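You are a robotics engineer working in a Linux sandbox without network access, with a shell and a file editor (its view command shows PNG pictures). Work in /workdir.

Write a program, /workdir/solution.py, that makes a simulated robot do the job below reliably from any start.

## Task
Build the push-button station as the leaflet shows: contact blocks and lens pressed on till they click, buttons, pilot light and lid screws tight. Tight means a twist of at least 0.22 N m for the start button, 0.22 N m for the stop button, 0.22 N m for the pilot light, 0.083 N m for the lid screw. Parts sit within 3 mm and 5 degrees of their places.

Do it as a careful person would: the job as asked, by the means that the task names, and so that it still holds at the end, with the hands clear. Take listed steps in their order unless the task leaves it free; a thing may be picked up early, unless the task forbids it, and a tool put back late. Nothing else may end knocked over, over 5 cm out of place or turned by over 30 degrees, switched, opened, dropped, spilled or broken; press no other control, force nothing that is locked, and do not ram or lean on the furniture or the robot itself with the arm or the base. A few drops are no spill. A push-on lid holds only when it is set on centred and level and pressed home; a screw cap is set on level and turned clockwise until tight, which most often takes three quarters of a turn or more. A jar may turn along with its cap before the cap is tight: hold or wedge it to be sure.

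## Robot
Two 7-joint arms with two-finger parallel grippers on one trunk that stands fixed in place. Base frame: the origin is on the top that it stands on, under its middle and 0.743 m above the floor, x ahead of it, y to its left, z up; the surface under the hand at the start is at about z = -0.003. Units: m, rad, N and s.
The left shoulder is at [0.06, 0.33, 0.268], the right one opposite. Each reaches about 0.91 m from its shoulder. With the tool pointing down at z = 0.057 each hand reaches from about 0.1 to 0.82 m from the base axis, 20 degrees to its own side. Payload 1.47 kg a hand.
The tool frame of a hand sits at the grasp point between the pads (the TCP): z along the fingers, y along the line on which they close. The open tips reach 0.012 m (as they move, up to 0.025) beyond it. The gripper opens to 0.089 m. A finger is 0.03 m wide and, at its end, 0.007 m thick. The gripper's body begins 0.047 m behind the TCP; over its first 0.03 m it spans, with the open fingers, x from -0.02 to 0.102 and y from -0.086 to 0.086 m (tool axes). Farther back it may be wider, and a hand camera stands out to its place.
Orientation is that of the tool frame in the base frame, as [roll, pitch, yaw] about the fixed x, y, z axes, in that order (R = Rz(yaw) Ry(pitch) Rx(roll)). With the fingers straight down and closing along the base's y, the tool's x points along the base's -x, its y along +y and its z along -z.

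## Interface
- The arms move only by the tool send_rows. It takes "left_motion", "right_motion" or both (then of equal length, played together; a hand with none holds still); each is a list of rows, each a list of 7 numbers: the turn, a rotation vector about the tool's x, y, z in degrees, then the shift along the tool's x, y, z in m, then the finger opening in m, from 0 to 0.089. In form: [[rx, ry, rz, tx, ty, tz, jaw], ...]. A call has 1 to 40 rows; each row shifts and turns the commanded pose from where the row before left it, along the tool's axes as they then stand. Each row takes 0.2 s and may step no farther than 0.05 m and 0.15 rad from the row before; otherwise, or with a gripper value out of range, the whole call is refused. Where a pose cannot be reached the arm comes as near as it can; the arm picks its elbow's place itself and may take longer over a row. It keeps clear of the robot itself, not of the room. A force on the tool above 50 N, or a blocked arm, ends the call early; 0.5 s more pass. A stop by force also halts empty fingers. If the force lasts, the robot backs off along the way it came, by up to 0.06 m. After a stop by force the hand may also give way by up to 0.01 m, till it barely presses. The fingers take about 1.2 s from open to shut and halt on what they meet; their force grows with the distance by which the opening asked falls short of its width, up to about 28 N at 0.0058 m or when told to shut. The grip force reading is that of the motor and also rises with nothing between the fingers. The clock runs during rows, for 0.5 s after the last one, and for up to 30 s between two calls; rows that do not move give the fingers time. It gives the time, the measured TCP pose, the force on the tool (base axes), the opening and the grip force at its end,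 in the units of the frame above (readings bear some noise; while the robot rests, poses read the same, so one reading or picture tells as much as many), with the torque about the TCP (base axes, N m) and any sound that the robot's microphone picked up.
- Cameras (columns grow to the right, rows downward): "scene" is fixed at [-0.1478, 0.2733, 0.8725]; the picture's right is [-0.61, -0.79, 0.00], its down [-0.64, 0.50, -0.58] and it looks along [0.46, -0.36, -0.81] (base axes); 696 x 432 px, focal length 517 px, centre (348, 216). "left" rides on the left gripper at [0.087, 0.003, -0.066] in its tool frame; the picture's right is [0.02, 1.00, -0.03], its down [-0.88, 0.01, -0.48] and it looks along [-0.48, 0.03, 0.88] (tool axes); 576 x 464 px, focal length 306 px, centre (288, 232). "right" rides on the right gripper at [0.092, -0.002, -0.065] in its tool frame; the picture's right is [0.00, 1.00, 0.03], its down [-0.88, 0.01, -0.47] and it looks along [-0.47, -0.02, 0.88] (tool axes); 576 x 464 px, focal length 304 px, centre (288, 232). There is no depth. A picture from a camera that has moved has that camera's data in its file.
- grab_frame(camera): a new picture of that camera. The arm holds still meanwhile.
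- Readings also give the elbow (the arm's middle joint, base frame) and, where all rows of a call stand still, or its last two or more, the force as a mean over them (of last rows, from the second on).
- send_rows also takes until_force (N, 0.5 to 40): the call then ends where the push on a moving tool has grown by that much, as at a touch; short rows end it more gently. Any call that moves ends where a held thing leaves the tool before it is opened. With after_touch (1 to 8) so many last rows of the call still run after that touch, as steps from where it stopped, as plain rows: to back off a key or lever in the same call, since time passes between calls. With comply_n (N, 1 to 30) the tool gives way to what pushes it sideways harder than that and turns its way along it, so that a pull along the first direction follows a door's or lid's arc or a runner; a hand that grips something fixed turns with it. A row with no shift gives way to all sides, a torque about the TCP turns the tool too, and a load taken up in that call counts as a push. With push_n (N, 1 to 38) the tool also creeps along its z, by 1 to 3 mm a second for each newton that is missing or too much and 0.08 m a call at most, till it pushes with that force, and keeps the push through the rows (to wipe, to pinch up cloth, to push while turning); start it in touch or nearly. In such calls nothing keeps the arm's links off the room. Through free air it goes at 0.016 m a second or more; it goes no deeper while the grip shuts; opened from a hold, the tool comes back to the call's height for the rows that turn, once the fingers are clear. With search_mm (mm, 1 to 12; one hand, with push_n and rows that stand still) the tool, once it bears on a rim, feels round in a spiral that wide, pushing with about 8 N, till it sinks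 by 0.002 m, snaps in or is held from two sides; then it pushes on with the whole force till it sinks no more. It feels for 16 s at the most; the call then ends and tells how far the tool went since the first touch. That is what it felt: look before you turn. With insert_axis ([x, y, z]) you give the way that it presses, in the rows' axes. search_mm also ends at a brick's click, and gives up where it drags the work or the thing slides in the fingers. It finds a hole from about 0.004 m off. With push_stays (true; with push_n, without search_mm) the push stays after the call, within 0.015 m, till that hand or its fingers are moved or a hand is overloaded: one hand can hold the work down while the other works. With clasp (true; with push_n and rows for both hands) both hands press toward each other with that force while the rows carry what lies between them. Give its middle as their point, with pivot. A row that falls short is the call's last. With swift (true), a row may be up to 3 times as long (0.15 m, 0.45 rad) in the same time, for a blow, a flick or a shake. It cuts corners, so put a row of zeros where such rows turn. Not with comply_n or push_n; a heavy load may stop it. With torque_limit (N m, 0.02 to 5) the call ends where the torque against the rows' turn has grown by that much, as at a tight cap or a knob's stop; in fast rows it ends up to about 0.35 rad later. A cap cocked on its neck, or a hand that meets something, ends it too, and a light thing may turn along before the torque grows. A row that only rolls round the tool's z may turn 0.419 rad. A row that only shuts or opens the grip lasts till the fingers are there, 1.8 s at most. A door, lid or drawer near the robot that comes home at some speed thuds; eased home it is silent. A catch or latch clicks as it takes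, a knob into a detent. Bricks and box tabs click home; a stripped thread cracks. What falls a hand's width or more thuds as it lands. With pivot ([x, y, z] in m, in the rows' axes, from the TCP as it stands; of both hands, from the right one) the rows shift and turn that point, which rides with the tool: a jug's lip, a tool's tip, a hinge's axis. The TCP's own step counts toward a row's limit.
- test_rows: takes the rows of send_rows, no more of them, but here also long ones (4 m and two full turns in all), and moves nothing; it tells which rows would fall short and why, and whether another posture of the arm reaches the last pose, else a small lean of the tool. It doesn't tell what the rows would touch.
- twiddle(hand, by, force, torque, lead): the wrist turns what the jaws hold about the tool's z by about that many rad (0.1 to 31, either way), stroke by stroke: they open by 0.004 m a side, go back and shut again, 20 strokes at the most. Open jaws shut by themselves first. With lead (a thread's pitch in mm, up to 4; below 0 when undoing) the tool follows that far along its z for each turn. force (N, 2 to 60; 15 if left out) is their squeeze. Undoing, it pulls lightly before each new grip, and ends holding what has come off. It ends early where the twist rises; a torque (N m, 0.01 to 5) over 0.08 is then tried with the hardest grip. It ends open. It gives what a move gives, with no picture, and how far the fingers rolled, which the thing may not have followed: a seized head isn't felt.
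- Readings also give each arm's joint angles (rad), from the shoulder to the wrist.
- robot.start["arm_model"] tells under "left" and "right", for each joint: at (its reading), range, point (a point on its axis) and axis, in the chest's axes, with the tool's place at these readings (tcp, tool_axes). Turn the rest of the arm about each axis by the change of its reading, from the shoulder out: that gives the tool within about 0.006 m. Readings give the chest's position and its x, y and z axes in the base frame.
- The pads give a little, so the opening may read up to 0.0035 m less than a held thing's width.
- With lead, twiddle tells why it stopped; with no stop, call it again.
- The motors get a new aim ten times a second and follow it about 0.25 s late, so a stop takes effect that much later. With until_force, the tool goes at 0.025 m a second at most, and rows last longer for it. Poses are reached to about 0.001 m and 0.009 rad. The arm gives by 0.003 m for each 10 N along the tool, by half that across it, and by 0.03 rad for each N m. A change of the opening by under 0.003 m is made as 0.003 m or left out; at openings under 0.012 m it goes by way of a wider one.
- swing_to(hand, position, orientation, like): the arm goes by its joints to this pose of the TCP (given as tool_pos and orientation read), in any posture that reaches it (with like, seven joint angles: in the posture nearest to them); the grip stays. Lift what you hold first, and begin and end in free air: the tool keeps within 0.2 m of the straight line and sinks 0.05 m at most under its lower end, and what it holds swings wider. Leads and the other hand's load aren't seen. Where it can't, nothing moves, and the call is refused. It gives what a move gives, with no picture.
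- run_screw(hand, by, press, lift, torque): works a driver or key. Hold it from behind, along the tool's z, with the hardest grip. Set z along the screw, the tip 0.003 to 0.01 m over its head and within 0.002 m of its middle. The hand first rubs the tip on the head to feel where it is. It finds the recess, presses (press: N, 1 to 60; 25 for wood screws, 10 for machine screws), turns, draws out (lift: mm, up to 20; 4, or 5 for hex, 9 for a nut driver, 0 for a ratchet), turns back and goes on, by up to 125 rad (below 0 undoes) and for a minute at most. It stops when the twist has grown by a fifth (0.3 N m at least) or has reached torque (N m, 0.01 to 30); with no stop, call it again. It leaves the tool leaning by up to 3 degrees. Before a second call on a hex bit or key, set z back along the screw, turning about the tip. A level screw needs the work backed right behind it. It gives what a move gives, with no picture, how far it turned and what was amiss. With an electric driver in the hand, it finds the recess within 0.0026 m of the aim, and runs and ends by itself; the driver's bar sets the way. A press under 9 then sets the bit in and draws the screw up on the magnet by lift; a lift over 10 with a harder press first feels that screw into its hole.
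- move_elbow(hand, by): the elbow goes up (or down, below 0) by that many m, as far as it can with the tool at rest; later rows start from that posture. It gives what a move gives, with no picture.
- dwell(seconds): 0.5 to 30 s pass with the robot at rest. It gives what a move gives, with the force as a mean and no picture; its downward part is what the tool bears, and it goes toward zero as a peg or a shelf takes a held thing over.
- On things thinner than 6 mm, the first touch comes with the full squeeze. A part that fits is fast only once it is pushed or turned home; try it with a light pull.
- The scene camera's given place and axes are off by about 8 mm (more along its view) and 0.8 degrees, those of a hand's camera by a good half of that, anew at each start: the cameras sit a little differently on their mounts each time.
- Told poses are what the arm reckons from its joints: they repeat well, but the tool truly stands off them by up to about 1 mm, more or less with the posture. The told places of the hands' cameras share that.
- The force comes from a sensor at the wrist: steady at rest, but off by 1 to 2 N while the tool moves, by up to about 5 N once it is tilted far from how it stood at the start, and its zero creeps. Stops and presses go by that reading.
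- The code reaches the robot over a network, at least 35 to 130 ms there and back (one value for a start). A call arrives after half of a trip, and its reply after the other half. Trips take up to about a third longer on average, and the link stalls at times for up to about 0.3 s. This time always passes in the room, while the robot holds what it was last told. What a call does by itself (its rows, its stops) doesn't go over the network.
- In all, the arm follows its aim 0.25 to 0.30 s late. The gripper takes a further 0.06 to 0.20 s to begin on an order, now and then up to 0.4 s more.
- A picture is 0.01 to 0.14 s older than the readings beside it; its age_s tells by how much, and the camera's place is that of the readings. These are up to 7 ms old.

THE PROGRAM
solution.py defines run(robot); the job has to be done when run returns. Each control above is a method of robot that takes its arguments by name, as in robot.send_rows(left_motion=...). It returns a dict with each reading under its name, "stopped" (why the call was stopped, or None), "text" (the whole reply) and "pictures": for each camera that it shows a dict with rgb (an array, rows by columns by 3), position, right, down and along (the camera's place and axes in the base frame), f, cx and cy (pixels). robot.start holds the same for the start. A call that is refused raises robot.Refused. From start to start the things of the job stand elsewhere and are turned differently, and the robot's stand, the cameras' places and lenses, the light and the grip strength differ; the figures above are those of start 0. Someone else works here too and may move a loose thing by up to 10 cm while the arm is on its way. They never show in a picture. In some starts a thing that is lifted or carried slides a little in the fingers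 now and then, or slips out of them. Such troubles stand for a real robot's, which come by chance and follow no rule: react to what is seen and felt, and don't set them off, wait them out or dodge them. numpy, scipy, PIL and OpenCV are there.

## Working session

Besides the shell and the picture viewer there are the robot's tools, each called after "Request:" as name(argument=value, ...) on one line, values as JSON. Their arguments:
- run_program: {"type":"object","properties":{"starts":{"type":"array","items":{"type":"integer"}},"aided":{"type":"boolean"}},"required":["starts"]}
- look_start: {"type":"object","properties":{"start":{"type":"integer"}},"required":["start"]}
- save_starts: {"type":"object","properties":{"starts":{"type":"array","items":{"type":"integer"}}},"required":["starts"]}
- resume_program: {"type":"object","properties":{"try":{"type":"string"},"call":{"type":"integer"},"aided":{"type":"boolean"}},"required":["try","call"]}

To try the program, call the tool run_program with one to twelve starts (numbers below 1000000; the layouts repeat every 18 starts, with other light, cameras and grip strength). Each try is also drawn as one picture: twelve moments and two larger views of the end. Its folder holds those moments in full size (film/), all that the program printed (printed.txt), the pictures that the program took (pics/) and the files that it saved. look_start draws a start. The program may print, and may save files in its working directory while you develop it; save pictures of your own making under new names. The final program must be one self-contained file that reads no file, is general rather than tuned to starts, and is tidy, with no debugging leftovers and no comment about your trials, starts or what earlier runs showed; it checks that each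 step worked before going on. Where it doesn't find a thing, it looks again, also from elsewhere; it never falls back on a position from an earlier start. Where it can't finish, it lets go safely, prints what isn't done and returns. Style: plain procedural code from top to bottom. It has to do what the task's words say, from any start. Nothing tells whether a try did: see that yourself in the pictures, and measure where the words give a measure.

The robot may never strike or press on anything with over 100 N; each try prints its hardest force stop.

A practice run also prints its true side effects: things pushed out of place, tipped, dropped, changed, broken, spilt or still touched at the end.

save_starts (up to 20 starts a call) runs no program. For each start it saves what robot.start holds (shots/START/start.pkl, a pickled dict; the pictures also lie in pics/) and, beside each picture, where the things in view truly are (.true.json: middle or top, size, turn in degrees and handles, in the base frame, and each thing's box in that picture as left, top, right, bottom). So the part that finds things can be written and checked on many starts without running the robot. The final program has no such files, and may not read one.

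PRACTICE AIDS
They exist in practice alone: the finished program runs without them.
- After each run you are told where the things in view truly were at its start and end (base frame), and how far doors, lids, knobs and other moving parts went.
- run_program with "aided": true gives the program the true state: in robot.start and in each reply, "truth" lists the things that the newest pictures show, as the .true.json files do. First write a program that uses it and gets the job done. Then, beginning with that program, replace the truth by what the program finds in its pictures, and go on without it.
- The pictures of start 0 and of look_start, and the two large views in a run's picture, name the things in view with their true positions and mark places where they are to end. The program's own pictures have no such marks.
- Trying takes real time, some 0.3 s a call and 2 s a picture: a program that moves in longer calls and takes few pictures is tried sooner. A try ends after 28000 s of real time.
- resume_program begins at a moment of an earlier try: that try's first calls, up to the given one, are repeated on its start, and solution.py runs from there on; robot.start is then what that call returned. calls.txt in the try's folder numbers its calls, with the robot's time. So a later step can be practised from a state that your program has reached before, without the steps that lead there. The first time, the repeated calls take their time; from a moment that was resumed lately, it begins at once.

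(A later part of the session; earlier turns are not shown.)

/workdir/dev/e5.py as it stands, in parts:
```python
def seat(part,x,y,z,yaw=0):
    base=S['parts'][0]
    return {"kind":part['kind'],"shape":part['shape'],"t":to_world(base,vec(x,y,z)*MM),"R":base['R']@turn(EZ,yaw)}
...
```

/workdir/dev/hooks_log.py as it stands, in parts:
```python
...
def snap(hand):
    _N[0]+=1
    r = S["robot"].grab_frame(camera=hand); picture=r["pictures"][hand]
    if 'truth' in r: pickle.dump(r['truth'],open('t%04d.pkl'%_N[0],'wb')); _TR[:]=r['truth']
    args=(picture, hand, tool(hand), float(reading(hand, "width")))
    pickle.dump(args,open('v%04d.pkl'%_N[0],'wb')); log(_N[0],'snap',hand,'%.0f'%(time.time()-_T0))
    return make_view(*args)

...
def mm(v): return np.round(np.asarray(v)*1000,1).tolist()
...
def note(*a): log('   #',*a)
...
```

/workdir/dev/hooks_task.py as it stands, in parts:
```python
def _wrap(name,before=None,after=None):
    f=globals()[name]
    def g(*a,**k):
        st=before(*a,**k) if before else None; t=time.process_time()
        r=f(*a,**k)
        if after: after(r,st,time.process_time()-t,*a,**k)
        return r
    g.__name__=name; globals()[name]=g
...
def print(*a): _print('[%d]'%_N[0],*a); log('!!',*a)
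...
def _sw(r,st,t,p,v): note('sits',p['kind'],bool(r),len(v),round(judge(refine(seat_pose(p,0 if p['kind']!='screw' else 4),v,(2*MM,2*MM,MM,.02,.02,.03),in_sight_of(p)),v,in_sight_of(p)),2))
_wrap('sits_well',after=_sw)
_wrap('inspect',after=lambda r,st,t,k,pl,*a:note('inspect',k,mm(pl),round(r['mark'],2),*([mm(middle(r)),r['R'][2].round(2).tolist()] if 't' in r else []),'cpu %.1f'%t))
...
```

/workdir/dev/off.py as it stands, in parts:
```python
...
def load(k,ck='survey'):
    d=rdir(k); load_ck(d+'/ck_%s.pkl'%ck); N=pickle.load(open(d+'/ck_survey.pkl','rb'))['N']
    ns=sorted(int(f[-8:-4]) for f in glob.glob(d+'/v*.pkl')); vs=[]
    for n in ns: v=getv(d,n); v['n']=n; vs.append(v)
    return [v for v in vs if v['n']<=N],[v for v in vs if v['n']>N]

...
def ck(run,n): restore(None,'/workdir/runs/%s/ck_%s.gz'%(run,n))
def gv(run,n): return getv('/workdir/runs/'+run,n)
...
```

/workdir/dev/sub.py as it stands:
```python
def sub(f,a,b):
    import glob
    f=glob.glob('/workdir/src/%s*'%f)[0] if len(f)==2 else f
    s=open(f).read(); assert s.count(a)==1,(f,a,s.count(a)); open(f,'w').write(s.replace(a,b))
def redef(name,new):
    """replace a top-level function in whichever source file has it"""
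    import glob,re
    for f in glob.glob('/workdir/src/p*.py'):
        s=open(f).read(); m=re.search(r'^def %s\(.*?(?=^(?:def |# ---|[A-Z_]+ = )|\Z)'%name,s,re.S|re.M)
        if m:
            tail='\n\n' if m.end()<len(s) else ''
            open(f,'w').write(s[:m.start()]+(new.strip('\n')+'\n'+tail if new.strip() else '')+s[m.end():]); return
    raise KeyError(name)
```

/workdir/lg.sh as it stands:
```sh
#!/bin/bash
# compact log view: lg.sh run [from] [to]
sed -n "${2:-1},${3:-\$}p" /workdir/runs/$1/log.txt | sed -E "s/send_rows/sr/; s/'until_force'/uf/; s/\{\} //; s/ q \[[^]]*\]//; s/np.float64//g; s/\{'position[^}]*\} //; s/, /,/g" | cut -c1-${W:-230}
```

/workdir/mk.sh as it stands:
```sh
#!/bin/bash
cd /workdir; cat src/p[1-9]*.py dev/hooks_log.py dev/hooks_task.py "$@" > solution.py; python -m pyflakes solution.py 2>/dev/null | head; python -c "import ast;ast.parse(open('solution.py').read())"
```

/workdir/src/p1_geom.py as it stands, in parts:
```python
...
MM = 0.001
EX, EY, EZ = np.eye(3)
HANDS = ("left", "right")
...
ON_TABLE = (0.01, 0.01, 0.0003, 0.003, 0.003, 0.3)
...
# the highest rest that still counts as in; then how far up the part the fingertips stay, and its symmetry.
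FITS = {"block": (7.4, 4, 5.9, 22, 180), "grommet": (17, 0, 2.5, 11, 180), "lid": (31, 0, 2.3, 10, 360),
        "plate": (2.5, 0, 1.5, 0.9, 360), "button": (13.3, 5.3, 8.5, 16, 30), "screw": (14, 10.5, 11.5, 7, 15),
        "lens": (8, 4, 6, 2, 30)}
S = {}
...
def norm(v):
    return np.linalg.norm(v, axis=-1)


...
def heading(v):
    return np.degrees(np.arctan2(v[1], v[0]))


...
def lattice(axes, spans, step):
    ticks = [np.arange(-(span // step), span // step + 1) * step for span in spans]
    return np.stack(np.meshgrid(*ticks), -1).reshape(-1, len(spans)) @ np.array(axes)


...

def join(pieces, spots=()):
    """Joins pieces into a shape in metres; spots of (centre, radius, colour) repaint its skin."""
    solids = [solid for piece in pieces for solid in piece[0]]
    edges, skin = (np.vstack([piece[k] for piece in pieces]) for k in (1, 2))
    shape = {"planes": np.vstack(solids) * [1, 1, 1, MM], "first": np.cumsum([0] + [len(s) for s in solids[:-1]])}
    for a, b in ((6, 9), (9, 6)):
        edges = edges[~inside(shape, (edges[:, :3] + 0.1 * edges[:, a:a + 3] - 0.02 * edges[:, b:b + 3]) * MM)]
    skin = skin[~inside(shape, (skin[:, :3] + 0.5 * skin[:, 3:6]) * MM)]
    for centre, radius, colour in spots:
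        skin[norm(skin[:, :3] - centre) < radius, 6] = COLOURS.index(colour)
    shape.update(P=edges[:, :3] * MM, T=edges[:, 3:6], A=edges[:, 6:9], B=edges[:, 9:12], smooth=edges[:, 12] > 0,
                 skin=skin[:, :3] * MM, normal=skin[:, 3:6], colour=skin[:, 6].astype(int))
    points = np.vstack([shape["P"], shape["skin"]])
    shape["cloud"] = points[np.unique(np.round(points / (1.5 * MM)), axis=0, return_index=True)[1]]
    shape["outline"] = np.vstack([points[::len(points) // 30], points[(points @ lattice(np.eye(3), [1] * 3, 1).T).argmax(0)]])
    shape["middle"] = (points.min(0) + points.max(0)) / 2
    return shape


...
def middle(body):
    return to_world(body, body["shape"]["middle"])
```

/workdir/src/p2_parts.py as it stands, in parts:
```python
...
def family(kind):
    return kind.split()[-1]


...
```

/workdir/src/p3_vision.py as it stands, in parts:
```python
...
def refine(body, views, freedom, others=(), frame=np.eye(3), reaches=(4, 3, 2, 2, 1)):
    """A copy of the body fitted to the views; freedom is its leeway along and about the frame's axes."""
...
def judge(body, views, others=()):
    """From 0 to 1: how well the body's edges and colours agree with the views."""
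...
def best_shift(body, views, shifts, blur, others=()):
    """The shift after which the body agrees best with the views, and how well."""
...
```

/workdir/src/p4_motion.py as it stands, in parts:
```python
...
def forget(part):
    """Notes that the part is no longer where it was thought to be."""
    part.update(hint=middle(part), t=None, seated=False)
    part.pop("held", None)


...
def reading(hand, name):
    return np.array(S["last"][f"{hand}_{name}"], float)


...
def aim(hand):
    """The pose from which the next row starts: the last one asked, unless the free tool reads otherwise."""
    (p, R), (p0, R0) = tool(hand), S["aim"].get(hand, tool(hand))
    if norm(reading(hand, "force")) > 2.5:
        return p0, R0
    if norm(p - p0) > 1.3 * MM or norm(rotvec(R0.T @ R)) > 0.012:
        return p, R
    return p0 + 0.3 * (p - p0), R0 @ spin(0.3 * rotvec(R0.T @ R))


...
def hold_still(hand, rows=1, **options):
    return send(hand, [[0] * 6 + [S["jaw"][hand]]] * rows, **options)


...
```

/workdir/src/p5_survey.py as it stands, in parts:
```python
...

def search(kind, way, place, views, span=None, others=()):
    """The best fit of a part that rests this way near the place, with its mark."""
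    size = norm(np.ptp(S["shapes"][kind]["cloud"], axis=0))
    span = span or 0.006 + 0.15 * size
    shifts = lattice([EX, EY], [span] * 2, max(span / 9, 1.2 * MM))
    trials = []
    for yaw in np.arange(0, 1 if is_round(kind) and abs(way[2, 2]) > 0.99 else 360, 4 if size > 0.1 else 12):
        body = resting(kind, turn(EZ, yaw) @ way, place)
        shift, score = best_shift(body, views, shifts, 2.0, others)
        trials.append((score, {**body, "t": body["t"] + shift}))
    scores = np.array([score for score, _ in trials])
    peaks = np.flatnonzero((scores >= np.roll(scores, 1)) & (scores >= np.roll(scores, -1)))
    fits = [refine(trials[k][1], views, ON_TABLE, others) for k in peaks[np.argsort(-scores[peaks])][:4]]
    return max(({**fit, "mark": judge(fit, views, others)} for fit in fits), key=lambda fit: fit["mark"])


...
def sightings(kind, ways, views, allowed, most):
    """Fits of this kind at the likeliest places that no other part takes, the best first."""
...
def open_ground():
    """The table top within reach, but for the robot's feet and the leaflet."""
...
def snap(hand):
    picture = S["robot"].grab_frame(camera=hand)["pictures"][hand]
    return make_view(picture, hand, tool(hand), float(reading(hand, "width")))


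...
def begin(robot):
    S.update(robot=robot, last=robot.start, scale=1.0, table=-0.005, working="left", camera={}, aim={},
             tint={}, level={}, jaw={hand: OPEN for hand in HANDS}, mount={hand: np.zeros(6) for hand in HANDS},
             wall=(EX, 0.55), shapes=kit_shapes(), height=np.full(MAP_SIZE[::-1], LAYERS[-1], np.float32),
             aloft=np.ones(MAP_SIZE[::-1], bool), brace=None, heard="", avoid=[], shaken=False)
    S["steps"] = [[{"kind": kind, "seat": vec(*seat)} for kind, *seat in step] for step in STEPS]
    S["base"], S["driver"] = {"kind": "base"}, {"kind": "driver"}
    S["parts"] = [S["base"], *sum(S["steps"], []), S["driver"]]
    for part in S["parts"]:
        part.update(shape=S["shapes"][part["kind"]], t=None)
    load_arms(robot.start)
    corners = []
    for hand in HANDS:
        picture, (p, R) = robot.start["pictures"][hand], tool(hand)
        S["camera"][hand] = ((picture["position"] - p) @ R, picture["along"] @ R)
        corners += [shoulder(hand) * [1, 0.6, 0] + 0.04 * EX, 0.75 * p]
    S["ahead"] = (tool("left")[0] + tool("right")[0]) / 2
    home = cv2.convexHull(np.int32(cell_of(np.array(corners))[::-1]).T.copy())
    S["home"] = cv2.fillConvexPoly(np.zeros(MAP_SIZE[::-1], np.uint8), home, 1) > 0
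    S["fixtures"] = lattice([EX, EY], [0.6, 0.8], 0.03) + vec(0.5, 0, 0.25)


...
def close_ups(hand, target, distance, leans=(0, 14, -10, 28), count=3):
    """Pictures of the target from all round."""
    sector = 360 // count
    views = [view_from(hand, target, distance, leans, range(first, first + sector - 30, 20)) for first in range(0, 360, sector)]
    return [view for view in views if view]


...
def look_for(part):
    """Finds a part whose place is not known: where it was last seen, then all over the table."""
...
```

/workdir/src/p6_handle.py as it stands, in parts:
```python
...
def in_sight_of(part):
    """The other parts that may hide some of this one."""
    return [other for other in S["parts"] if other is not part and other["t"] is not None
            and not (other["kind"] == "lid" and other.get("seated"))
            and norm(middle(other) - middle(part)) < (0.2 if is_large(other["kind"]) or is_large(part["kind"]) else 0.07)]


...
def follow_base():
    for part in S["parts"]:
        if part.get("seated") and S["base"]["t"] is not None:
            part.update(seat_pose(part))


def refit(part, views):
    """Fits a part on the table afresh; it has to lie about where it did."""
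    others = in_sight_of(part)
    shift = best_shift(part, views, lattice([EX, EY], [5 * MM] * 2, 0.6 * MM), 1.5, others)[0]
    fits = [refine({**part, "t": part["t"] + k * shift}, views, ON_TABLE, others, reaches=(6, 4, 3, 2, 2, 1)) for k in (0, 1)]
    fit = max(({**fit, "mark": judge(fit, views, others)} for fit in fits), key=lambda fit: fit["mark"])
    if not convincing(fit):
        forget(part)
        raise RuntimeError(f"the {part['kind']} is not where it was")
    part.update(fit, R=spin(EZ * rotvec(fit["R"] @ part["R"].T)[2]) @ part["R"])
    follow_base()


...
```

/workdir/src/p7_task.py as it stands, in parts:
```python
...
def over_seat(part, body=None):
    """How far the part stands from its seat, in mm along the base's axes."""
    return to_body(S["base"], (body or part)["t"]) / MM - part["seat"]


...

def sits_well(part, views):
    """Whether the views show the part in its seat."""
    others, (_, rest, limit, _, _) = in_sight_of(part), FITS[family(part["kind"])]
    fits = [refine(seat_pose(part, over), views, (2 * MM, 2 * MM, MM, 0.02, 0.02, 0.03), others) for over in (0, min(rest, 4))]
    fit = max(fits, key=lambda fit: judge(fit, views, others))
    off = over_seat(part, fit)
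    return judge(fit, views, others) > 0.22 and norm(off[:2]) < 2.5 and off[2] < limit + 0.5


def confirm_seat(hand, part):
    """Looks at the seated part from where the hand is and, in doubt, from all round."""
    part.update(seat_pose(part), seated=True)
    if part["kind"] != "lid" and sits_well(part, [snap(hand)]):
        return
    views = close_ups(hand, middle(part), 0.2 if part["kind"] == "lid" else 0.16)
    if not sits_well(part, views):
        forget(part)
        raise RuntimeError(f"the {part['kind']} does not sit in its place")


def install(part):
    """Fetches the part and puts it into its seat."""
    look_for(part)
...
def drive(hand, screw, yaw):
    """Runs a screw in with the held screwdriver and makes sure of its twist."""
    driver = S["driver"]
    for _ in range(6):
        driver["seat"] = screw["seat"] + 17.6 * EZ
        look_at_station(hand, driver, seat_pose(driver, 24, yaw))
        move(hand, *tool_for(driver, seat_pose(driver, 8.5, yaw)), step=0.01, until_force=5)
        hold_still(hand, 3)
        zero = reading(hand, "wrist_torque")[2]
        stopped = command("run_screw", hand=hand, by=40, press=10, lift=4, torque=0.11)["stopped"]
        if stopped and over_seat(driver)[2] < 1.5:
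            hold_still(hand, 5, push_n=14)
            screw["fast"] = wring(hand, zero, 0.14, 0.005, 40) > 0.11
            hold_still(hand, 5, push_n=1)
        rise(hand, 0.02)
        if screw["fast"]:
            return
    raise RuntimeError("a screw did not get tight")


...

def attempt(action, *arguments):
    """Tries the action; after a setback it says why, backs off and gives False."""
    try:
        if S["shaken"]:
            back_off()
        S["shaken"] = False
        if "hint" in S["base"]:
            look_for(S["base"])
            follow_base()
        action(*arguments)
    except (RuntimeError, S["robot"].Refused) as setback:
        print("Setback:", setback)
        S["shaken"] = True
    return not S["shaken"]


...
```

View /workdir/v/a.png

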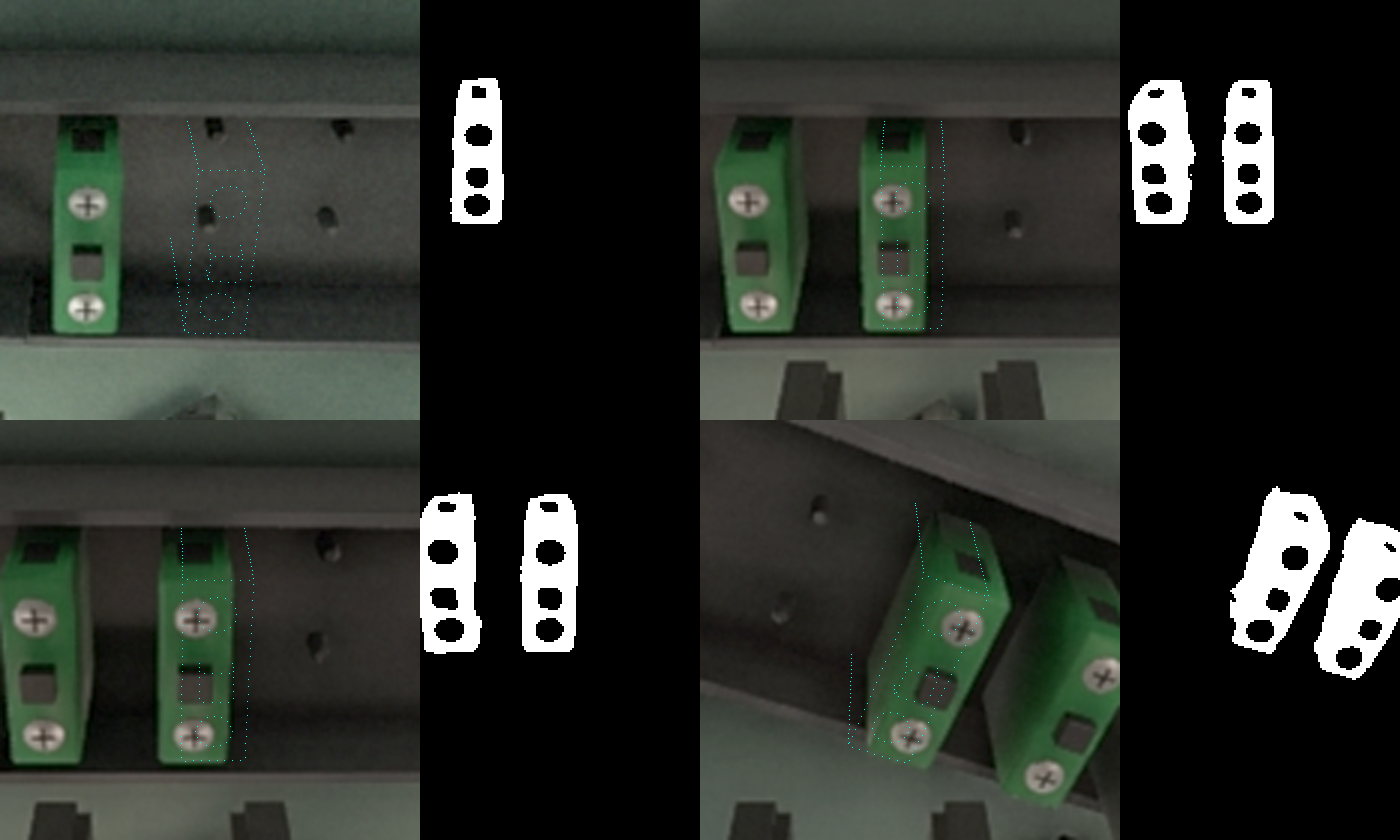

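```bash
cd /workdir && python - <<'E'
import pickle,glob
last=None
for f in sorted(glob.glob('runs/038_start0/t0[0-7]*.pkl')):
    for t in pickle.load(open(f,'rb')):
        if 'box base' in t['name']:
            c=(t['centre'],t['yaw'])
            if c!=last: print(f[-8:-4],c)
            last=c
E
W=200 ./lg.sh 038_start0 146 160;  W=200 ./lg.sh 038_start0 376 390; grep -n "base is not where" runs/038_start0/log.txt
```

```text
0003 ([0.339, -0.104, 0.024], -98.0)
0073 ([0.27, -0.019, 0.065], -90.0)
0078 ([0.27, -0.019, 0.024], -90.0)
0115 ([0.27, -0.02, 0.024], -90.0)
0152 ([0.269, -0.016, 0.024], -90.0)
0306 ([0.269, -0.013, 0.024], -90.0)
0458 ([0.27, -0.01, 0.024], -91.0)
0602 ([0.269, -0.007, 0.024], -90.0)
107 snap right 200
   # inhand green block [0.2,0.1,0.2] [-0.0,1.1,0.0] 0.42
   # refit base [0.3,-0.5,-0.1] 0.0 0.53
108 216.4/201 sr r 1 [270.5,42.9,72.7] F [0.5,0.3,-0.2] T [-0.05,0.08,0.0] w 0.0112 g 28.1
109 217.6/203 sr r 2 {uf: 7.0} [269.9,42.9,56.5] F [0.0,0.3,-0.4] T [-0.05,0.01,0.0] w 0.0112 g 28.0
110 220.0/205 sr r 9 {uf: 4.0} [269.6,42.8,48.5] F [-0.2,0.4,-0.4] T [-0.06,-0.02,0.0] w 0.0112 g 27.6
   # over green block [0.4,-0.3,1.5] 
111 221.7/207 sr r 6 {'push_n': 30} [271.9,46.7,46.6] F [-4.0,-7.5,30.2] T [-0.31,-0.1,-0.01] w 0.0112 g 27.3 heard: snap
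112 223.5/208 sr r 6 {'push_n': 1} [269.2,43.1,47.1] F [-0.4,0.0,2.7] T [0.01,-0.07,0.0] w 0.0112 g 28.4
113 224.5/209 sr r 1 [269.3,43.0,45.8] F [0.1,0.4,-0.1] T [-0.06,0.02,0.0] w 0.0172 g 0.0
114 225.7/210 sr r 3 [269.2,42.8,105.9] F [-0.1,0.1,-0.1] T [-0.03,-0.01,-0.01] w 0.0172 g 0.2
115 snap right 210
   # over green block [0.2,-1.1,0.3] seen
   # sits green block True 1 0.69
CHECKPOINT 115
296 519.7/442 swing_to l 0 [269.4,-6.4,101.5] F [0.6,0.2,0.0] T [-0.02,0.08,0.0] w 0.0112 g 28.2
297 snap left 442
   # inhand red block [0.1,0.1,0.1] [0.0,0.2,0.0] 0.51
   # refit base [-0.3,3.5,-0.4] 0.0 0.47
298 520.8/444 sr l 1 [269.8,-2.9,72.2] F [0.3,0.1,-0.1] T [-0.01,0.04,-0.01] w 0.0112 g 27.5
299 522.0/445 sr l 2 {uf: 7.0} [269.4,-3.0,56.1] F [0.2,0.2,0.1] T [-0.04,0.03,0.0] w 0.0112 g 28.2
300 524.8/448 sr l 9 {uf: 4.0} [269.4,-3.2,49.0] F [0.2,0.2,0.5] T [-0.03,0.03,0.0] w 0.0112 g 28.4 stopped in row 9 (left hand): TOUCH
   # over red block [0.2,0.5,2.6] 
301 526.6/451 sr l 6 {'push_n': 30} [271.0,-6.0,48.3] F [-4.8,7.3,30.4] T [0.26,0.15,0.0] w 0.0112 g 27.9
302 528.4/453 sr l 6 {'push_n': 38} [272.3,-7.6,47.2] F [-6.3,8.0,38.3] T [0.27,0.2,0.16] w 0.0116 g 27.5 heard: snap
303 530.1/455 sr l 6 {'push_n': 1} [269.5,-3.3,47.4] F [0.1,0.2,0.6] T [-0.09,-0.04,0.01] w 0.0112 g 27.9
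304 531.3/457 sr l 1 [269.5,-3.4,47.4] F [0.3,0.1,0.1] T [-0.02,0.05,-0.01] w 0.0172 g 0.0
305 532.5/458 sr l 3 [269.0,-2.5,107.0] F [0.2,0.3,-0.3] T [-0.04,0.02,-0.02] w 0.0172 g 0.1
306 snap left 458
   # over red block [0.1,-0.7,0.3] seen
910:!! Setback: the base is not where it was
```

```bash
cd /workdir && for k in 1 2 3 4 5 6 7 8 9; do d=runs/034_start$k; echo $k $(stat -c %y $d/v0003.pkl $d/log.txt 2>/dev/null | cut -c12-19) $(grep snap $d/log.txt | tail -1); done; cat dev/t24.py; sed -n 895,912p runs/038_start0/log.txt | cut -c1-160
```

```text
1 08:04:19 08:09:15 88 snap left 300
2 08:04:36 08:09:04 73 snap right 270
3 08:04:19 08:09:00 71 snap right 283
4 08:03:57 08:09:03 88 snap right 308
5 08:03:58 08:08:42 77 snap right 286
6 08:04:20 08:08:53 68 snap left 276
7 08:03:58 08:08:23 66 snap right 267
8 08:04:20 08:09:04 71 snap right 286
9 08:03:58 08:08:04 66 snap right 248
exec(open('/workdir/dev/off.py').read())
def work_with(h): S['working']=h
def pick(hand,part,grip,lift=0): pass
_take=take
def take(part,plan,lift=0):
    N[0]+=1
    if plan[0]>6 or part['kind'] in('base','screw'): o.append('%s:%.1f%s'%(part['kind'],plan[0],(plan[1] or '-')[0]))
    return _take(part,plan)
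def set_down(hand,part,goal):
    part.update(t=goal['t'],R=goal['R']); follow_base()
    if part is S['base']: o.append('->(%.0f,%.0f,%.0f)'%(*part['t'][:2]*1000,heading(part['R'][:,0])))
def stop(*a): raise StopIteration
travel=stop
for k in eval(sys.argv[1]):
    restore(None,'/workdir/dev/st/ck_%d.gz'%k); b=S['base']; o=['(%.0f,%.0f,%.0f)'%(*b['t'][:2]*1000,heading(b['R'][:,0]))]; t=time.time(); N=[0]
    for parts in S['steps']:
        kind=family(parts[0]['kind'])
        if kind in ('block','grommet','lid'):
            try: place_station()
            except RuntimeError as e: o.append('!'+str(e))
        for part in parts:
            floor,sym=FITS[kind][3:]
            try: need(part['t'] is not None,'none'); fetch(part,[{**seat_pose(part,8*(kind=='screw'),y),'yaw':y} for y in range(0,360,sym)],floor)
            except RuntimeError as e: o.append('!'+str(e))
            part.update(seat_pose(part),seated=True)
        if kind=='button':
            for part in parts:
                try: tighten_button(part)
                except StopIteration: S['avoid'].pop()
                except RuntimeError as e: o.append('!'+part['kind']+str(e))
    print(k,'%.0fs'%(time.time()-t),N[0],*o)
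732 1337.2/1150 send_rows r 1 {} [389.0, -135.3, 107.4] F [0.7, 1.6, 0.2] T [-0.24, 0.1, 0.01] w 0.0444 g 0.0 q [0.6, -0.1, -0.1, 2.5, -0.0, 0.7, 0.5]
733 1338.6/1151 send_rows r 1 {} [388.9, -135.2, 107.5] F [0.5, 1.6, 0.0] T [-0.25, 0.06, 0.01] w 0.0236 g 0.0 q [0.6, -0.1, -0.1, 2.5, -0.0, 0.7, 0.5]
734 snap right 1152
   # refit blue block [-1.5, 0.6, 0.0] -0.5 0.77
735 1339.5/1152 send_rows r 1 {} [387.3, -133.9, 87.5] F [0.5, 2.0, 0.1] T [-0.31, 0.07, 0.01] w 0.0236 g 0.0 q [0.6, -0.0, -0.1, 2.5, -0.0, 0.6, 0.5]
736 1341.7/1153 send_rows r 5 {'until_force': 7.0} [387.5, -134.5, 46.0] F [0.4, 1.1, -0.4] T [-0.19, 0.05, 0.02] w 0.0236 g 0.0 q [0.6, 0.1, -0.0, 2.6, 0.0, 0.
737 1343.1/1154 send_rows r 4 {'until_force': 4.0} [387.2, -134.9, 42.9] F [0.5, 1.6, -0.4] T [-0.24, 0.08, 0.01] w 0.0236 g 0.1 q [0.6, 0.1, -0.0, 2.6, 0.0, 0.
738 1344.4/1155 send_rows r 1 {} [387.2, -134.9, 42.8] F [0.4, 1.4, -0.3] T [-0.22, 0.06, 0.01] w 0.0116 g 27.5 q [0.6, 0.1, -0.0, 2.6, 0.0, 0.5, 0.5]
739 1345.8/1156 send_rows r 3 {} [387.6, -135.1, 93.8] F [0.6, 1.3, -0.6] T [-0.2, 0.08, 0.01] w 0.0112 g 28.3 q [0.6, -0.1, -0.0, 2.5, 0.0, 0.7, 0.5]
740 1346.8/1158 send_rows r 2 {} [386.8, -135.2, 146.4] F [0.6, 1.9, -0.6] T [-0.29, 0.08, 0.01] w 0.0112 g 28.2 q [0.6, -0.2, -0.0, 2.5, -0.0, 0.8, 0.5]
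741 1348.1/1159 swing_to r 0 {'position': [0.269, -0.073, 0.146]} [268.6, -72.0, 146.4] F [0.9, 1.5, -0.2] T [-0.23, 0.12, 0.01] w 0.0112 g 28.1 q [0.9, -0.4, 0
742 1349.1/1160 send_rows r 2 {} [269.0, -72.7, 100.3] F [0.7, 1.4, -0.5] T [-0.21, 0.1, 0.01] w 0.0112 g 28.0 q [0.8, -0.2, 0.0, 2.7, 0.0, 0.7, 0.9]
743 snap right 1161
   # inhand blue block [-0.2, -0.0, -0.2] [-0.0, 0.9, 0.0] 0.49
   # UNCONVINCING base 0.17
!! Setback: the base is not where it was
CHECKPOINT 743
== install blue block cpu 213
```

```bash
cd /workdir && grep -E "send_rows|swing_to" runs/038_start0/log.txt | awk 'NR%90==0' | sed -E 's/\{[^}]*\}//; s/ w .*//; s/\[[^]]*\] F/F/' | cut -c1-120
```

```text
126 245.7/224 send_rows l 1  F [0.1, 0.3, 0.2] T [-0.06, 0.01, 0.0]
260 460.5/391 swing_to r 0  F [0.2, 0.8, -0.2] T [-0.13, 0.04, 0.0]
396 702.0/599 swing_to l 0  F [0.4, 0.4, 0.1] T [-0.05, 0.03, -0.01]
532 946.4/804 swing_to r 0  F [0.9, 0.6, -0.2] T [-0.09, 0.12, 0.02]
673 1229.8/1057 swing_to l 0  F [-0.2, 0.5, 0.2] T [-0.07, -0.05, -0.09]
819 1483.3/1277 swing_to r 0  F [1.1, 1.6, -0.6] T [-0.25, 0.16, 0.0]
987 1787.8/1525 swing_to l 0  F [-0.4, 0.5, 0.0] T [-0.07, -0.12, -0.03]
1155 2086.9/1787 swing_to l 0  F [-0.9, 0.9, 0.0] T [-0.15, -0.17, -0.06]
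1323 2395.3/2058 swing_to r 0  F [0.3, 2.5, -1.3] T [-0.26, 0.05, 0.03]
1491 2707.2/2329 swing_to r 0  F [0.3, 2.1, -1.2] T [-0.32, -0.02, -0.15]
1658 3011.2/2599 swing_to r 0  F [0.4, 2.1, -1.2] T [-0.32, 0.05, 0.01]
1826 3315.0/2871 swing_to r 0  F [0.7, 1.9, -0.9] T [-0.3, 0.1, 0.01]
1994 3610.9/3129 send_rows r 6  F [0.5, 2.2, -0.7] T [-0.34, 0.08, 0.01]
2162 3913.7/3393 swing_to l 0  F [-0.2, 0.5, -0.3] T [-0.15, -0.03, -0.07]
2330 4208.4/3659 swing_to l 0  F [0.0, 0.7, -0.4] T [-0.17, -0.03, -0.07]
2498 4509.4/3919 swing_to r 0  F [0.4, 2.0, -1.9] T [-0.16, 0.05, 0.02]
2666 4807.5/4178 swing_to r 0  F [0.7, 1.6, -1.4] T [-0.26, 0.01, -0.13]
2833 5106.7/4436 swing_to r 0  F [0.8, 1.2, -2.0] T [-0.2, 0.13, -0.02]
3001 5407.7/4701 swing_to r 0  F [0.7, 1.9, -2.0] T [-0.26, -0.03, -0.15]
```

```bash
cd /workdir && python - <<'E'
exec(open('dev/sub.py').read())
sub('p4','''    if norm(reading(hand, "force")) > 2.5:''','''    if norm(reading(hand, "force") - S["unloaded"][hand]) > 2.5:''')
sub('p5','''    picture = S["robot"].grab_frame(camera=hand)["pictures"][hand]
''','''    """A picture from the hand. It hangs free for that, so its force reading is the sensor's zero."""
    picture = S["robot"].grab_frame(camera=hand)["pictures"][hand]
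    S["unloaded"][hand] = reading(hand, "force")
''')
sub('p5','''avoid=[], shaken=False)''','''avoid=[], shaken=False,
             unloaded={hand: np.zeros(3) for hand in HANDS})''')
redef('press','''
def ease_off(hand):
    hold_still(hand, 6, push_n=float(max(1.0, 1.5 + S["unloaded"][hand][2])))


def press(hand):
    """Pushes firmly along the fingers and eases off; tells whether something clicked."""
    for force in (30, 38):
        if "snap" not in S["heard"]:
            hold_still(hand, 6, push_n=force)
    ease_off(hand)
    return "snap" in S["heard"]
''')
sub('p7','''            hold_still(hand, 5, push_n=1)
''','''            ease_off(hand)
''')
sub('p1','"block": (7.4, 4, 5.9, 22, 180)','"block": (7.4, 3.5, 5.6, 24, 180)')
sub('p1','''    shape = {"planes": np.vstack(solids) * [1, 1, 1, MM], "first": np.cumsum([0] + [len(s) for s in solids[:-1]])}''',
'''    shape = {"pieces": pieces, "planes": np.vstack(solids) * [1, 1, 1, MM],
             "first": np.cumsum([0] + [len(solid) for solid in solids[:-1]])}''')
sub('p1','''def join(pieces, spots=()):''','''def moved(piece, shift):
    solids, edges, skin = piece
    return ([np.c_[solid[:, :3], solid[:, 3] + solid[:, :3] @ shift] for solid in solids],
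            *(np.c_[rows[:, :3] + shift, rows[:, 3:]] for rows in (edges, skin)))


def join(pieces, spots=()):''')
redef('sits_well','''
def sits_well(part, views):
    """Whether the views show the part in its seat."""
    others, (_, rest, limit, _, _) = in_sight_of(part), FITS[family(part["kind"])]
    fits = []
    for body in (seat_pose(part, over) for over in {0, min(rest, 4)}):
        body["t"] += best_shift(body, views, lattice([EX, EY], [2 * MM] * 2, 0.5 * MM), 1.5, others)[0]
        fits.append(refine(body, views, (2 * MM, 2 * MM, MM, 0.02, 0.02, 0.03), others))
    fit = max(fits, key=lambda fit: judge(fit, views, others))
    off = over_seat(part, fit)
    return judge(fit, views, others) > 0.22 and norm(off[:2]) < 2.5 and off[2] < limit + 0.5
''')
redef('confirm_seat','''
def confirm_seat(hand, part):
    """Looks at the seated part from where the hand is and, in doubt, from all round."""
    part.update(seat_pose(part), seated=True, unchecked=True)
    for distance in (0.2, 0.26) if part["kind"] == "lid" else (0, 0.16, 0.22):
        views = close_ups(hand, middle(part), distance) if distance else [snap(hand)]
        refit(S["base"], views)
        if sits_well(part, views):
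            part["unchecked"] = False
            return
    forget(part)
    raise RuntimeError(f"the {part['kind']} does not sit in its place")
''')
sub('p7','''        if "hint" in S["base"]:
            look_for(S["base"])
            follow_base()
''','''        if "hint" in S["base"]:
            find_station()
''')
sub('p7','''def attempt(action''','''def find_station():
    """Looks for the base together with all that is seated on it."""
    base, plain = S["base"], S["base"]["shape"]
    seated = [part for part in S["parts"] if part.get("seated") and (base["kind"] == "base" or part["seat"][2] > 40)]
    S["shapes"][base["kind"]] = join(plain["pieces"] + [moved(piece, part["seat"]) for part in seated
                                                        for piece in part["shape"]["pieces"]])
    look_for(base)
    base["shape"] = S["shapes"][base["kind"]] = plain
    del base["hint"]
    follow_base()


def attempt(action''')
E
cat >> dev/hooks_task.py <<'E'
class _Abort(Exception): pass
_LIM={'set':6,'time':4500}; _SB=[0]
def _chk(*a):
    if time.time()-_T0>_LIM['time']: raise _Abort('time')
    if _SB[0]>=_LIM['set']: raise _Abort('setbacks')
def _cnt(r,*a): _SB[0]+=(not r)
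_wrap('attempt',_chk,_cnt); _wrap('snap',lambda *a: time.time()-_T0>_LIM['time']+200 and _chk())
def _tb(r,st,t,h,p):
    note('TRUE',[(x['name'][:12],mm(x['centre']),x['yaw'],x['tilt']) for x in _TR if 'box base' in x['name'] or norm(np.array(x['centre'])-middle(p))<0.008])
_wrap('confirm_seat',after=_tb)
E
cat > dev/noblocks.py <<'E'
_see=see_to
def see_to(action,parts,*a):
    if family(parts[0]['kind'])!='block': _see(action,parts,*a)
_LIM.update(set=4,time=2700)
E
grep -n unchecked src/*.py
```

```text
src/p7_task.py:98:    part.update(seat_pose(part), seated=True, unchecked=True)
src/p7_task.py:103:            part["unchecked"] = False
```

```bash
cd /workdir && python - <<'E'
exec(open('dev/sub.py').read())
sub('p7',', seated=True, unchecked=True)',', seated=True)')
sub('p7','''            part["unchecked"] = False
''','')
sub('p1','''    shape = {"pieces": pieces, "planes": np.vstack(solids) * [1, 1, 1, MM],
             "first": np.cumsum([0] + [len(solid) for solid in solids[:-1]])}''','''    shape = {"planes": np.vstack(solids) * [1, 1, 1, MM], "first": np.cumsum([0] + [len(s) for s in solids[:-1]])}''')
sub('p1','''colour=skin[:, 6].astype(int))''','''colour=skin[:, 6].astype(int), piece=(solids, edges, skin))''')
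sub('p7','''join(plain["pieces"] + [moved(piece, part["seat"]) for part in seated
                                                        for piece in part["shape"]["pieces"]])''','''join([plain["piece"]] + [moved(part["shape"]["piece"], part["seat"]) for part in seated])''')
sub('p6','''(other["kind"] == "lid" and other.get("seated"))''','''(other["kind"] == "lid" and S["base"]["kind"] == "box")''')
E
export OMP_NUM_THREADS=1 OPENBLAS_NUM_THREADS=1; cat > dev/t31.py <<'E'
exec(open('/workdir/dev/off.py').read())
run='038_start0'
ck(run,743)
for p in S['steps'][0][:5]: p['seated']=True
b=S['base']; plain=b['shape']
S['shapes']['base']=join([plain["piece"]] + [moved(part["shape"]["piece"], part["seat"]) for part in S['steps'][0][:5]])
ns=sorted(int(f[-8:-4]) for f in glob.glob('/workdir/runs/%s/v*.pkl'%run)); ns=[n for n in ns if n>743][:6]; print(ns)
vs=[gv(run,n) for n in ns[2:5]]
t=time.time()
for f in sightings('base',[np.eye(3)],vs,open_ground(),5): print(mm(f['t']),heading(f['R'][:,0]),f['mark'],f['merit'])
print(time.time()-t)
E
python dev/t31.py; ./mk.sh dev/noblocks.py; rm -f runs/038_start0/ck_????.gz runs/038_start0/[vt][123]???.pkl
```

```text
[747, 752, 754, 756, 758, 760]
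[268.2, -11.1, -3.7] -91.56741719268096 0.22662840835982076 0.20119616770165435
[84.3, -331.0, -3.6] 60.269868188495245 0.08187828088181796 0.044110514790985704
2.2248899936676025
```

```bash
cd /workdir && python - <<'E'
exec(open('dev/sub.py').read())
sub('p5','''    fits = [refine(trials[k][1], views, ON_TABLE, others) for k in peaks[np.argsort(-scores[peaks])][:4]]
''','''    fits = [refine(trials[k][1], views, ON_TABLE, others) for k in peaks[np.argsort(-scores[peaks])][:4]]
    fits = [settled(fit, views, others) if size > 0.1 else fit for fit in fits]
''')
sub('p5','''def search(kind''','''def settled(body, views, others):
    """The best fit within some millimetres of the body's place on the table, with its mark."""
    shift = best_shift(body, views, lattice([EX, EY], [6 * MM] * 2, 0.6 * MM), 1.5, others)[0]
    fits = [refine({**body, "t": body["t"] + k * shift}, views, ON_TABLE, others, reaches=(6, 4, 3, 2, 2, 1)) for k in (0, 1)]
    return max(({**fit, "mark": judge(fit, views, others)} for fit in fits), key=lambda fit: fit["mark"])


def search(kind''')
sub('p6','''    others = in_sight_of(part)
    shift = best_shift(part, views, lattice([EX, EY], [5 * MM] * 2, 0.6 * MM), 1.5, others)[0]
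    fits = [refine({**part, "t": part["t"] + k * shift}, views, ON_TABLE, others, reaches=(6, 4, 3, 2, 2, 1)) for k in (0, 1)]
    fit = max(({**fit, "mark": judge(fit, views, others)} for fit in fits), key=lambda fit: fit["mark"])
''','''    fit = settled(part, views, in_sight_of(part))
''')
E
export OMP_NUM_THREADS=1 OPENBLAS_NUM_THREADS=1; python dev/t31.py; ./mk.sh dev/noblocks.py
```

```text
[747, 752, 754, 756, 758, 760]
[268.0, -7.6, -3.5] -90.3742859894239 0.5803968213070102 0.5252686153885808
[85.2, -331.4, -3.6] 60.65266890480405 0.08834951354387809 0.04717179177878667
3.7491416931152344
```

```bash
cd /workdir && cat dev/t23.py
```

```text
exec(open('/workdir/dev/off.py').read()); os.chdir('/workdir/dev/st')
for k in eval(sys.argv[1]):
    vs,cl=load_new(k); T=truths(k)
    for p in S['parts']:
        if not is_large(p['kind']): p['t']=None
    find_parts(vs); o=[]
    def close_ups(hand,place,*a): return [v for v in cl if norm(project(v,place)-v['mid'])<25] or views_of(place,vs,3)
    for p in reversed(S['parts'][:-1]):
        if p['t'] is None:
            pick_out(p,vs,open_ground()); ok=p['t'] is not None; o.append((p['kind'],)+((round(p['mark'],2),len(close_ups(0,middle(p))),mm(middle(p)),round(angle_between(p['R'][2],EZ))) if ok else ())+([(mm(t['centre']),t['tilt']) for t in T if t['kind']==p['kind']],))
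    map_fixtures(); checkpoint(str(k)); print(k,str(o).replace('np.float64',''))
```

```bash
cd /workdir && sed -i 's/    find_parts(vs); o=\[\]/    S["wooden"] = cv2.dilate(opened(colour_votes(vs, ["wood"], S["table"] + 0.01) > 0.6, 3), disc(10)) > 0; find_parts(vs); o=[]/' dev/t23.py && export OMP_NUM_THREADS=1 OPENBLAS_NUM_THREADS=1 && (nohup sh -c 'sleep 400; nice python dev/t23.py "range(18)" > dev/t23.out 2>&1; nice python -u dev/t24.py "range(18)" > dev/t24.out 2>&1' >/dev/null 2>&1 &)
```

```text
(no output)
```

Request:
run_program(starts=[0,1,8,13,14], aided=true)

```text
start 0: the program ran to its end; ended at 411 s after 220 calls; force stops 0; side effects: st plate red is still touched; picture: runs/039_start0/film.png
truly, at the start (base frame, m): button box base middle [0.339, -0.104, 0.024], turned -98.0 degrees; cable grommet middle [0.334, 0.081, 0.006], turned -97.0 degrees; blanking grommet middle [0.457, -0.252, 0.006], turned -76.0 degrees; button box lid middle [0.373, 0.236, 0.015], turned -158.0 degrees; green legend plate middle [0.515, -0.371, -0.001], turned 177.0 degrees; red legend plate middle [0.384, -0.471, -0.001], turned -113.0 degrees; white legend plate middle [0.262, -0.249, -0.001], turned -119.0 degrees; green contact block middle [0.375, -0.3, 0.003], turned 163.0 degrees; green contact block middle [0.223, 0.121, 0.003], turned 79.0 degrees; red contact block middle [0.477, 0.1, 0.003], turned 89.0 degrees; red contact block middle [0.445, -0.141, 0.003], turned 160.0 degrees; white contact block middle [0.186, 0.012, 0.003], turned 127.0 degrees; blue contact block middle [0.429, -0.046, 0.003], turned -178.0 degrees; start button middle [0.209, -0.556, 0.013], turned -30.0 degrees; stop button middle [0.431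, -0.365, 0.014], turned -80.0 degrees; pilot light middle [0.159, -0.406, 0.013], turned 155.0 degrees
truly, at the end (base frame, m): button box base middle [0.271, -0.019, 0.024], turned -90.0 degrees; cable grommet middle [0.262, 0.077, 0.012], turned -90.0 degrees; blanking grommet middle [0.262, -0.115, 0.012], turned -90.0 degrees; button box lid middle [0.271, -0.018, 0.039], turned -90.0 degrees; green legend plate middle [0.276, 0.028, 0.058], turned -104.0 degrees; red legend plate middle [0.268, -0.018, 0.097], turned -90.0 degrees; white legend plate middle [0.262, -0.249, -0.001], turned -119.0 degrees; green contact block middle [0.375, -0.3, 0.003], turned 163.0 degrees; green contact block middle [0.223, 0.121, 0.003], turned 79.0 degrees; red contact block middle [0.477, 0.1, 0.003], turned 89.0 degrees; red contact block middle [0.445, -0.141, 0.003], turned 160.0 degrees; white contact block middle [0.186, 0.012, 0.003], turned 127.0 degrees; blue contact block middle [0.429, -0.046, 0.003], turned -178.0 degrees; stop button middle [0.431, -0.365, 0.014], turned -80.0 degrees; pilot light middle [0.159, -0.406, 0.013], turned 155.0 degrees; lid screw middle [0.48, -0.07, 0.001], turned -171.0 degrees
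[145] Setback: the base is not where it was
[170] Setback: the base is not where it was
[203] Setback: the green plate slipped out of the fingers
[220] Setback: the base is not where it was
CRASH

start 1: the program ran to its end; ended at 285 s after 137 calls; force stops 1, the hardest at 66 N; side effects: none; picture: runs/039_start1/film.png
truly, at the start (base frame, m): button box base middle [0.315, 0.086, 0.025], turned -82.0 degrees; cable grommet middle [0.171, -0.004, 0.005], turned -8.0 degrees; blanking grommet middle [0.109, 0.25, 0.005], turned 166.0 degrees; button box lid middle [0.165, 0.499, 0.015], turned 175.0 degrees; green legend plate middle [0.115, 0.042, -0.002], turned 178.0 degrees; red legend plate middle [0.199, 0.2, -0.002], turned -40.0 degrees; white legend plate middle [0.126, -0.091, -0.002], turned -2.0 degrees; green contact block middle [0.106, 0.173, 0.002], turned 90.0 degrees; green contact block middle [0.479, 0.354, 0.002], turned -168.0 degrees; red contact block middle [0.274, 0.344, 0.002], turned 141.0 degrees; red contact block middle [0.449, 0.128, 0.002], turned 69.0 degrees; white contact block middle [0.226, 0.398, 0.002], turned -26.0 degrees; blue contact block middle [0.39, 0.352, 0.002], turned 162.0 degrees; start button middle [0.204, 0.115, 0.012], turned -74.0 degrees; stop button middle [0.42, -0.005, 0.014], turned 174.0 degrees; pilot light middle [0.36, 0.274, 0.013], turned -61.0 degrees
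truly, at the end (base frame, m): button box base middle [0.315, 0.087, 0.025], turned -82.0 degrees; cable grommet middle [0.29, 0.19, 0.011], turned 98.0 degrees; blanking grommet middle [0.109, 0.25, 0.005], turned 166.0 degrees; button box lid middle [0.165, 0.499, 0.015], turned 175.0 degrees; green legend plate middle [0.115, 0.042, -0.002], turned 178.0 degrees; red legend plate middle [0.199, 0.2, -0.002], turned -40.0 degrees; white legend plate middle [0.126, -0.091, -0.002], turned -2.0 degrees; green contact block middle [0.106, 0.173, 0.002], turned 90.0 degrees; green contact block middle [0.479, 0.354, 0.002], turned -168.0 degrees; red contact block middle [0.274, 0.344, 0.002], turned 141.0 degrees; red contact block middle [0.449, 0.128, 0.002], turned 69.0 degrees; white contact block middle [0.226, 0.398, 0.002], turned -26.0 degrees; blue contact block middle [0.39, 0.352, 0.002], turned 162.0 degrees; start button middle [0.204, 0.115, 0.012], turned -74.0 degrees; stop button middle [0.42, -0.005, 0.014], turned 174.0 degrees; pilot light middle [0.36, 0.274, 0.013], turned -61.0 degrees
[76] Setback: the right arm did not get through
[124] Setback: there is no grip for the white grommet
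[132] Setback: the right arm did not get through
[137] Setback: the right arm did not get through
CRASH

start 8: the program ran to its end; ended at 366 s after 228 calls; force stops 0; side effects: st grommet white is still touched; picture: runs/039_start8/film.png
truly, at the start (base frame, m): button box base middle [0.314, -0.189, 0.026], turned -76.0 degrees; cable grommet middle [0.402, 0.221, 0.006], turned 126.0 degrees; blanking grommet middle [0.47, -0.052, 0.006], turned 109.0 degrees; button box lid middle [0.41, 0.079, 0.016], turned -84.0 degrees; green legend plate middle [0.477, -0.295, -0.001], turned 107.0 degrees; red legend plate middle [0.407, -0.244, -0.001], turned -69.0 degrees; white legend plate middle [0.373, -0.409, -0.001], turned 128.0 degrees; red contact block middle [0.075, -0.165, 0.003], turned 149.0 degrees; red contact block middle [0.469, -0.131, 0.003], turned 23.0 degrees; white contact block middle [0.101, 0.077, 0.003], turned -47.0 degrees; blue contact block middle [0.396, -0.182, 0.003], turned -103.0 degrees; start button middle [0.366, -0.485, 0.014], turned 20.0 degrees; stop button middle [0.539, -0.455, 0.015], turned -44.0 degrees; pilot light middle [0.217, -0.341, 0.014], turned 176.0 degrees; amber lens middle [0.167, -0.247, 0.004], turned 51.0 degrees; lid screw middle [0.143, -0.577, 0.0], turned -82.0 degrees
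truly, at the end (base frame, m): button box base middle [0.239, 0.13, 0.026], turned -99.0 degrees; cable grommet middle [0.408, 0.222, 0.004], turned -67.0 degrees; blanking grommet middle [0.21, 0.028, 0.035], turned 81.0 degrees; button box lid middle [0.41, 0.079, 0.016], turned -84.0 degrees; green legend plate middle [0.477, -0.295, -0.001], turned 107.0 degrees; red legend plate middle [0.407, -0.244, -0.001], turned -69.0 degrees; white legend plate middle [0.373, -0.409, -0.001], turned 128.0 degrees; green contact block middle [0.296, -0.004, 0.003], turned -142.0 degrees; green contact block middle [0.24, -0.027, 0.003], turned -66.0 degrees; red contact block middle [0.075, -0.165, 0.003], turned 149.0 degrees; red contact block middle [0.469, -0.131, 0.003], turned 23.0 degrees; white contact block middle [0.101, 0.077, 0.003], turned -47.0 degrees; blue contact block middle [0.396, -0.182, 0.003], turned -103.0 degrees; start button middle [0.366, -0.485, 0.014], turned 20.0 degrees; pilot light middle [0.217, -0.341, 0.014], turned 176.0 degrees; amber lens middle [0.167, -0.247, 0.004], turned 51.0 degrees
[120] Setback: the black grommet did not go in
[171] Setback: the right arm did not get through
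[176] Setback: the black grommet slipped out of the fingers
[228] Setback: the white grommet did not go in
CRASH

start 13: the program ran to its end; ended at 399 s after 215 calls; force stops 0; side effects: none; picture: runs/039_start13/film.png
truly, at the start (base frame, m): button box base middle [0.184, -0.054, 0.02], turned -114.0 degrees; cable grommet middle [0.234, 0.208, 0.001], turned -115.0 degrees; blanking grommet middle [0.477, 0.338, 0.001], turned 114.0 degrees; button box lid middle [0.411, 0.308, 0.011], turned -96.0 degrees; green legend plate middle [0.357, -0.039, -0.006], turned 134.0 degrees; red legend plate middle [0.413, -0.25, -0.006], turned -72.0 degrees; white legend plate middle [0.463, -0.042, -0.006], turned -180.0 degrees; green contact block middle [0.33, 0.351, -0.002], turned -89.0 degrees; green contact block middle [0.367, 0.04, -0.002], turned 174.0 degrees; red contact block middle [0.287, 0.415, -0.002], turned 18.0 degrees; red contact block middle [0.293, 0.197, -0.002], turned -83.0 degrees; white contact block middle [0.245, 0.347, -0.002], turned 169.0 degrees; blue contact block middle [0.354, 0.115, -0.002], turned -110.0 degrees; stop button middle [0.39, -0.179, 0.009], turned 177.0 degrees; pilot light middle [0.561, -0.26, 0.009], turned 51.0 degrees; amber lens middle [0.351, -0.043, -0.001], turned -63.0 degrees
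truly, at the end (base frame, m): button box base middle [0.258, 0.021, 0.02], turned -91.0 degrees; cable grommet middle [0.25, 0.122, 0.007], turned 90.0 degrees; blanking grommet middle [0.249, -0.081, 0.018], turned 89.0 degrees; button box lid middle [0.411, 0.308, 0.011], turned -96.0 degrees; green legend plate middle [0.357, -0.039, -0.006], turned 134.0 degrees; red legend plate middle [0.413, -0.25, -0.006], turned -72.0 degrees; white legend plate middle [0.463, -0.042, -0.006], turned -180.0 degrees; green contact block middle [0.33, 0.351, -0.002], turned -89.0 degrees; green contact block middle [0.367, 0.04, -0.002], turned 174.0 degrees; red contact block middle [0.287, 0.415, -0.002], turned 18.0 degrees; red contact block middle [0.293, 0.197, -0.002], turned -83.0 degrees; white contact block middle [0.245, 0.347, -0.002], turned 169.0 degrees; blue contact block middle [0.354, 0.115, -0.002], turned -110.0 degrees; start button middle [0.205, -0.234, 0.008], turned 70.0 degrees; stop button middle [0.39, -0.179, 0.009], turned 177.0 degrees; pilot light middle [0.561, -0.26, 0.009], turned 51.0 degrees
[155] Setback: the white grommet does not sit in its place
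CRASH

start 14: the program ran to its end; ended at 721 s after 410 calls; force stops 0; side effects: none; picture: runs/039_start14/film.png
truly, at the start (base frame, m): button box base middle [0.281, -0.101, 0.022], turned -81.0 degrees; cable grommet middle [0.14, -0.084, 0.004], turned -35.0 degrees; blanking grommet middle [0.206, 0.114, 0.004], turned 154.0 degrees; button box lid middle [0.364, 0.156, 0.013], turned 89.0 degrees; green legend plate middle [0.497, -0.408, -0.004], turned 85.0 degrees; red legend plate middle [0.36, -0.103, -0.004], turned -14.0 degrees; white legend plate middle [0.085, -0.152, -0.004], turned -94.0 degrees; green contact block middle [0.346, -0.03, 0.0], turned -112.0 degrees; red contact block middle [0.439, -0.004, 0.0], turned -140.0 degrees; red contact block middle [0.03, 0.227, 0.0], turned 49.0 degrees; white contact block middle [0.292, 0.115, 0.0], turned -61.0 degrees; blue contact block middle [0.455, -0.292, 0.0], turned -30.0 degrees; start button middle [0.18, -0.401, 0.01], turned -85.0 degrees; stop button middle [0.415, -0.239, 0.012], turned -106.0 degrees; pilot light middle [0.365, -0.412, 0.011], turned 146.0 degrees; amber lens middle [0.213, 0.02, 0.002], turned 125.0 degrees
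truly, at the end (base frame, m): button box base middle [0.297, -0.098, 0.022], turned -93.0 degrees; cable grommet middle [0.292, 0.004, 0.01], turned -93.0 degrees; blanking grommet middle [0.283, -0.198, 0.01], turned -93.0 degrees; button box lid middle [0.296, -0.097, 0.037], turned -93.0 degrees; green legend plate middle [0.296, -0.044, 0.056], turned -91.0 degrees; red legend plate middle [0.293, -0.097, 0.056], turned -94.0 degrees; white legend plate middle [0.291, -0.15, 0.056], turned -92.0 degrees; green contact block middle [0.354, -0.029, 0.0], turned -104.0 degrees; green contact block middle [0.209, 0.234, 0.0], turned 64.0 degrees; red contact block middle [0.439, -0.004, 0.0], turned -140.0 degrees; red contact block middle [0.03, 0.227, 0.0], turned 49.0 degrees; white contact block middle [0.292, 0.115, 0.0], turned -61.0 degrees; blue contact block middle [0.455, -0.292, 0.0], turned -30.0 degrees; start button middle [0.303, -0.044, 0.059], turned 78.0 degrees; stop button middle [0.415, -0.239, 0.012], turned -106.0 degrees; pilot light middle [0.298, -0.15, 0.06], turned -151.0 degrees
[141] Setback: the fingers missed the green plate
[230] Setback: the left arm did not get through
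[242] Setback: the left arm did not get through
[410] Setback: the box is not where it was
CRASH
```

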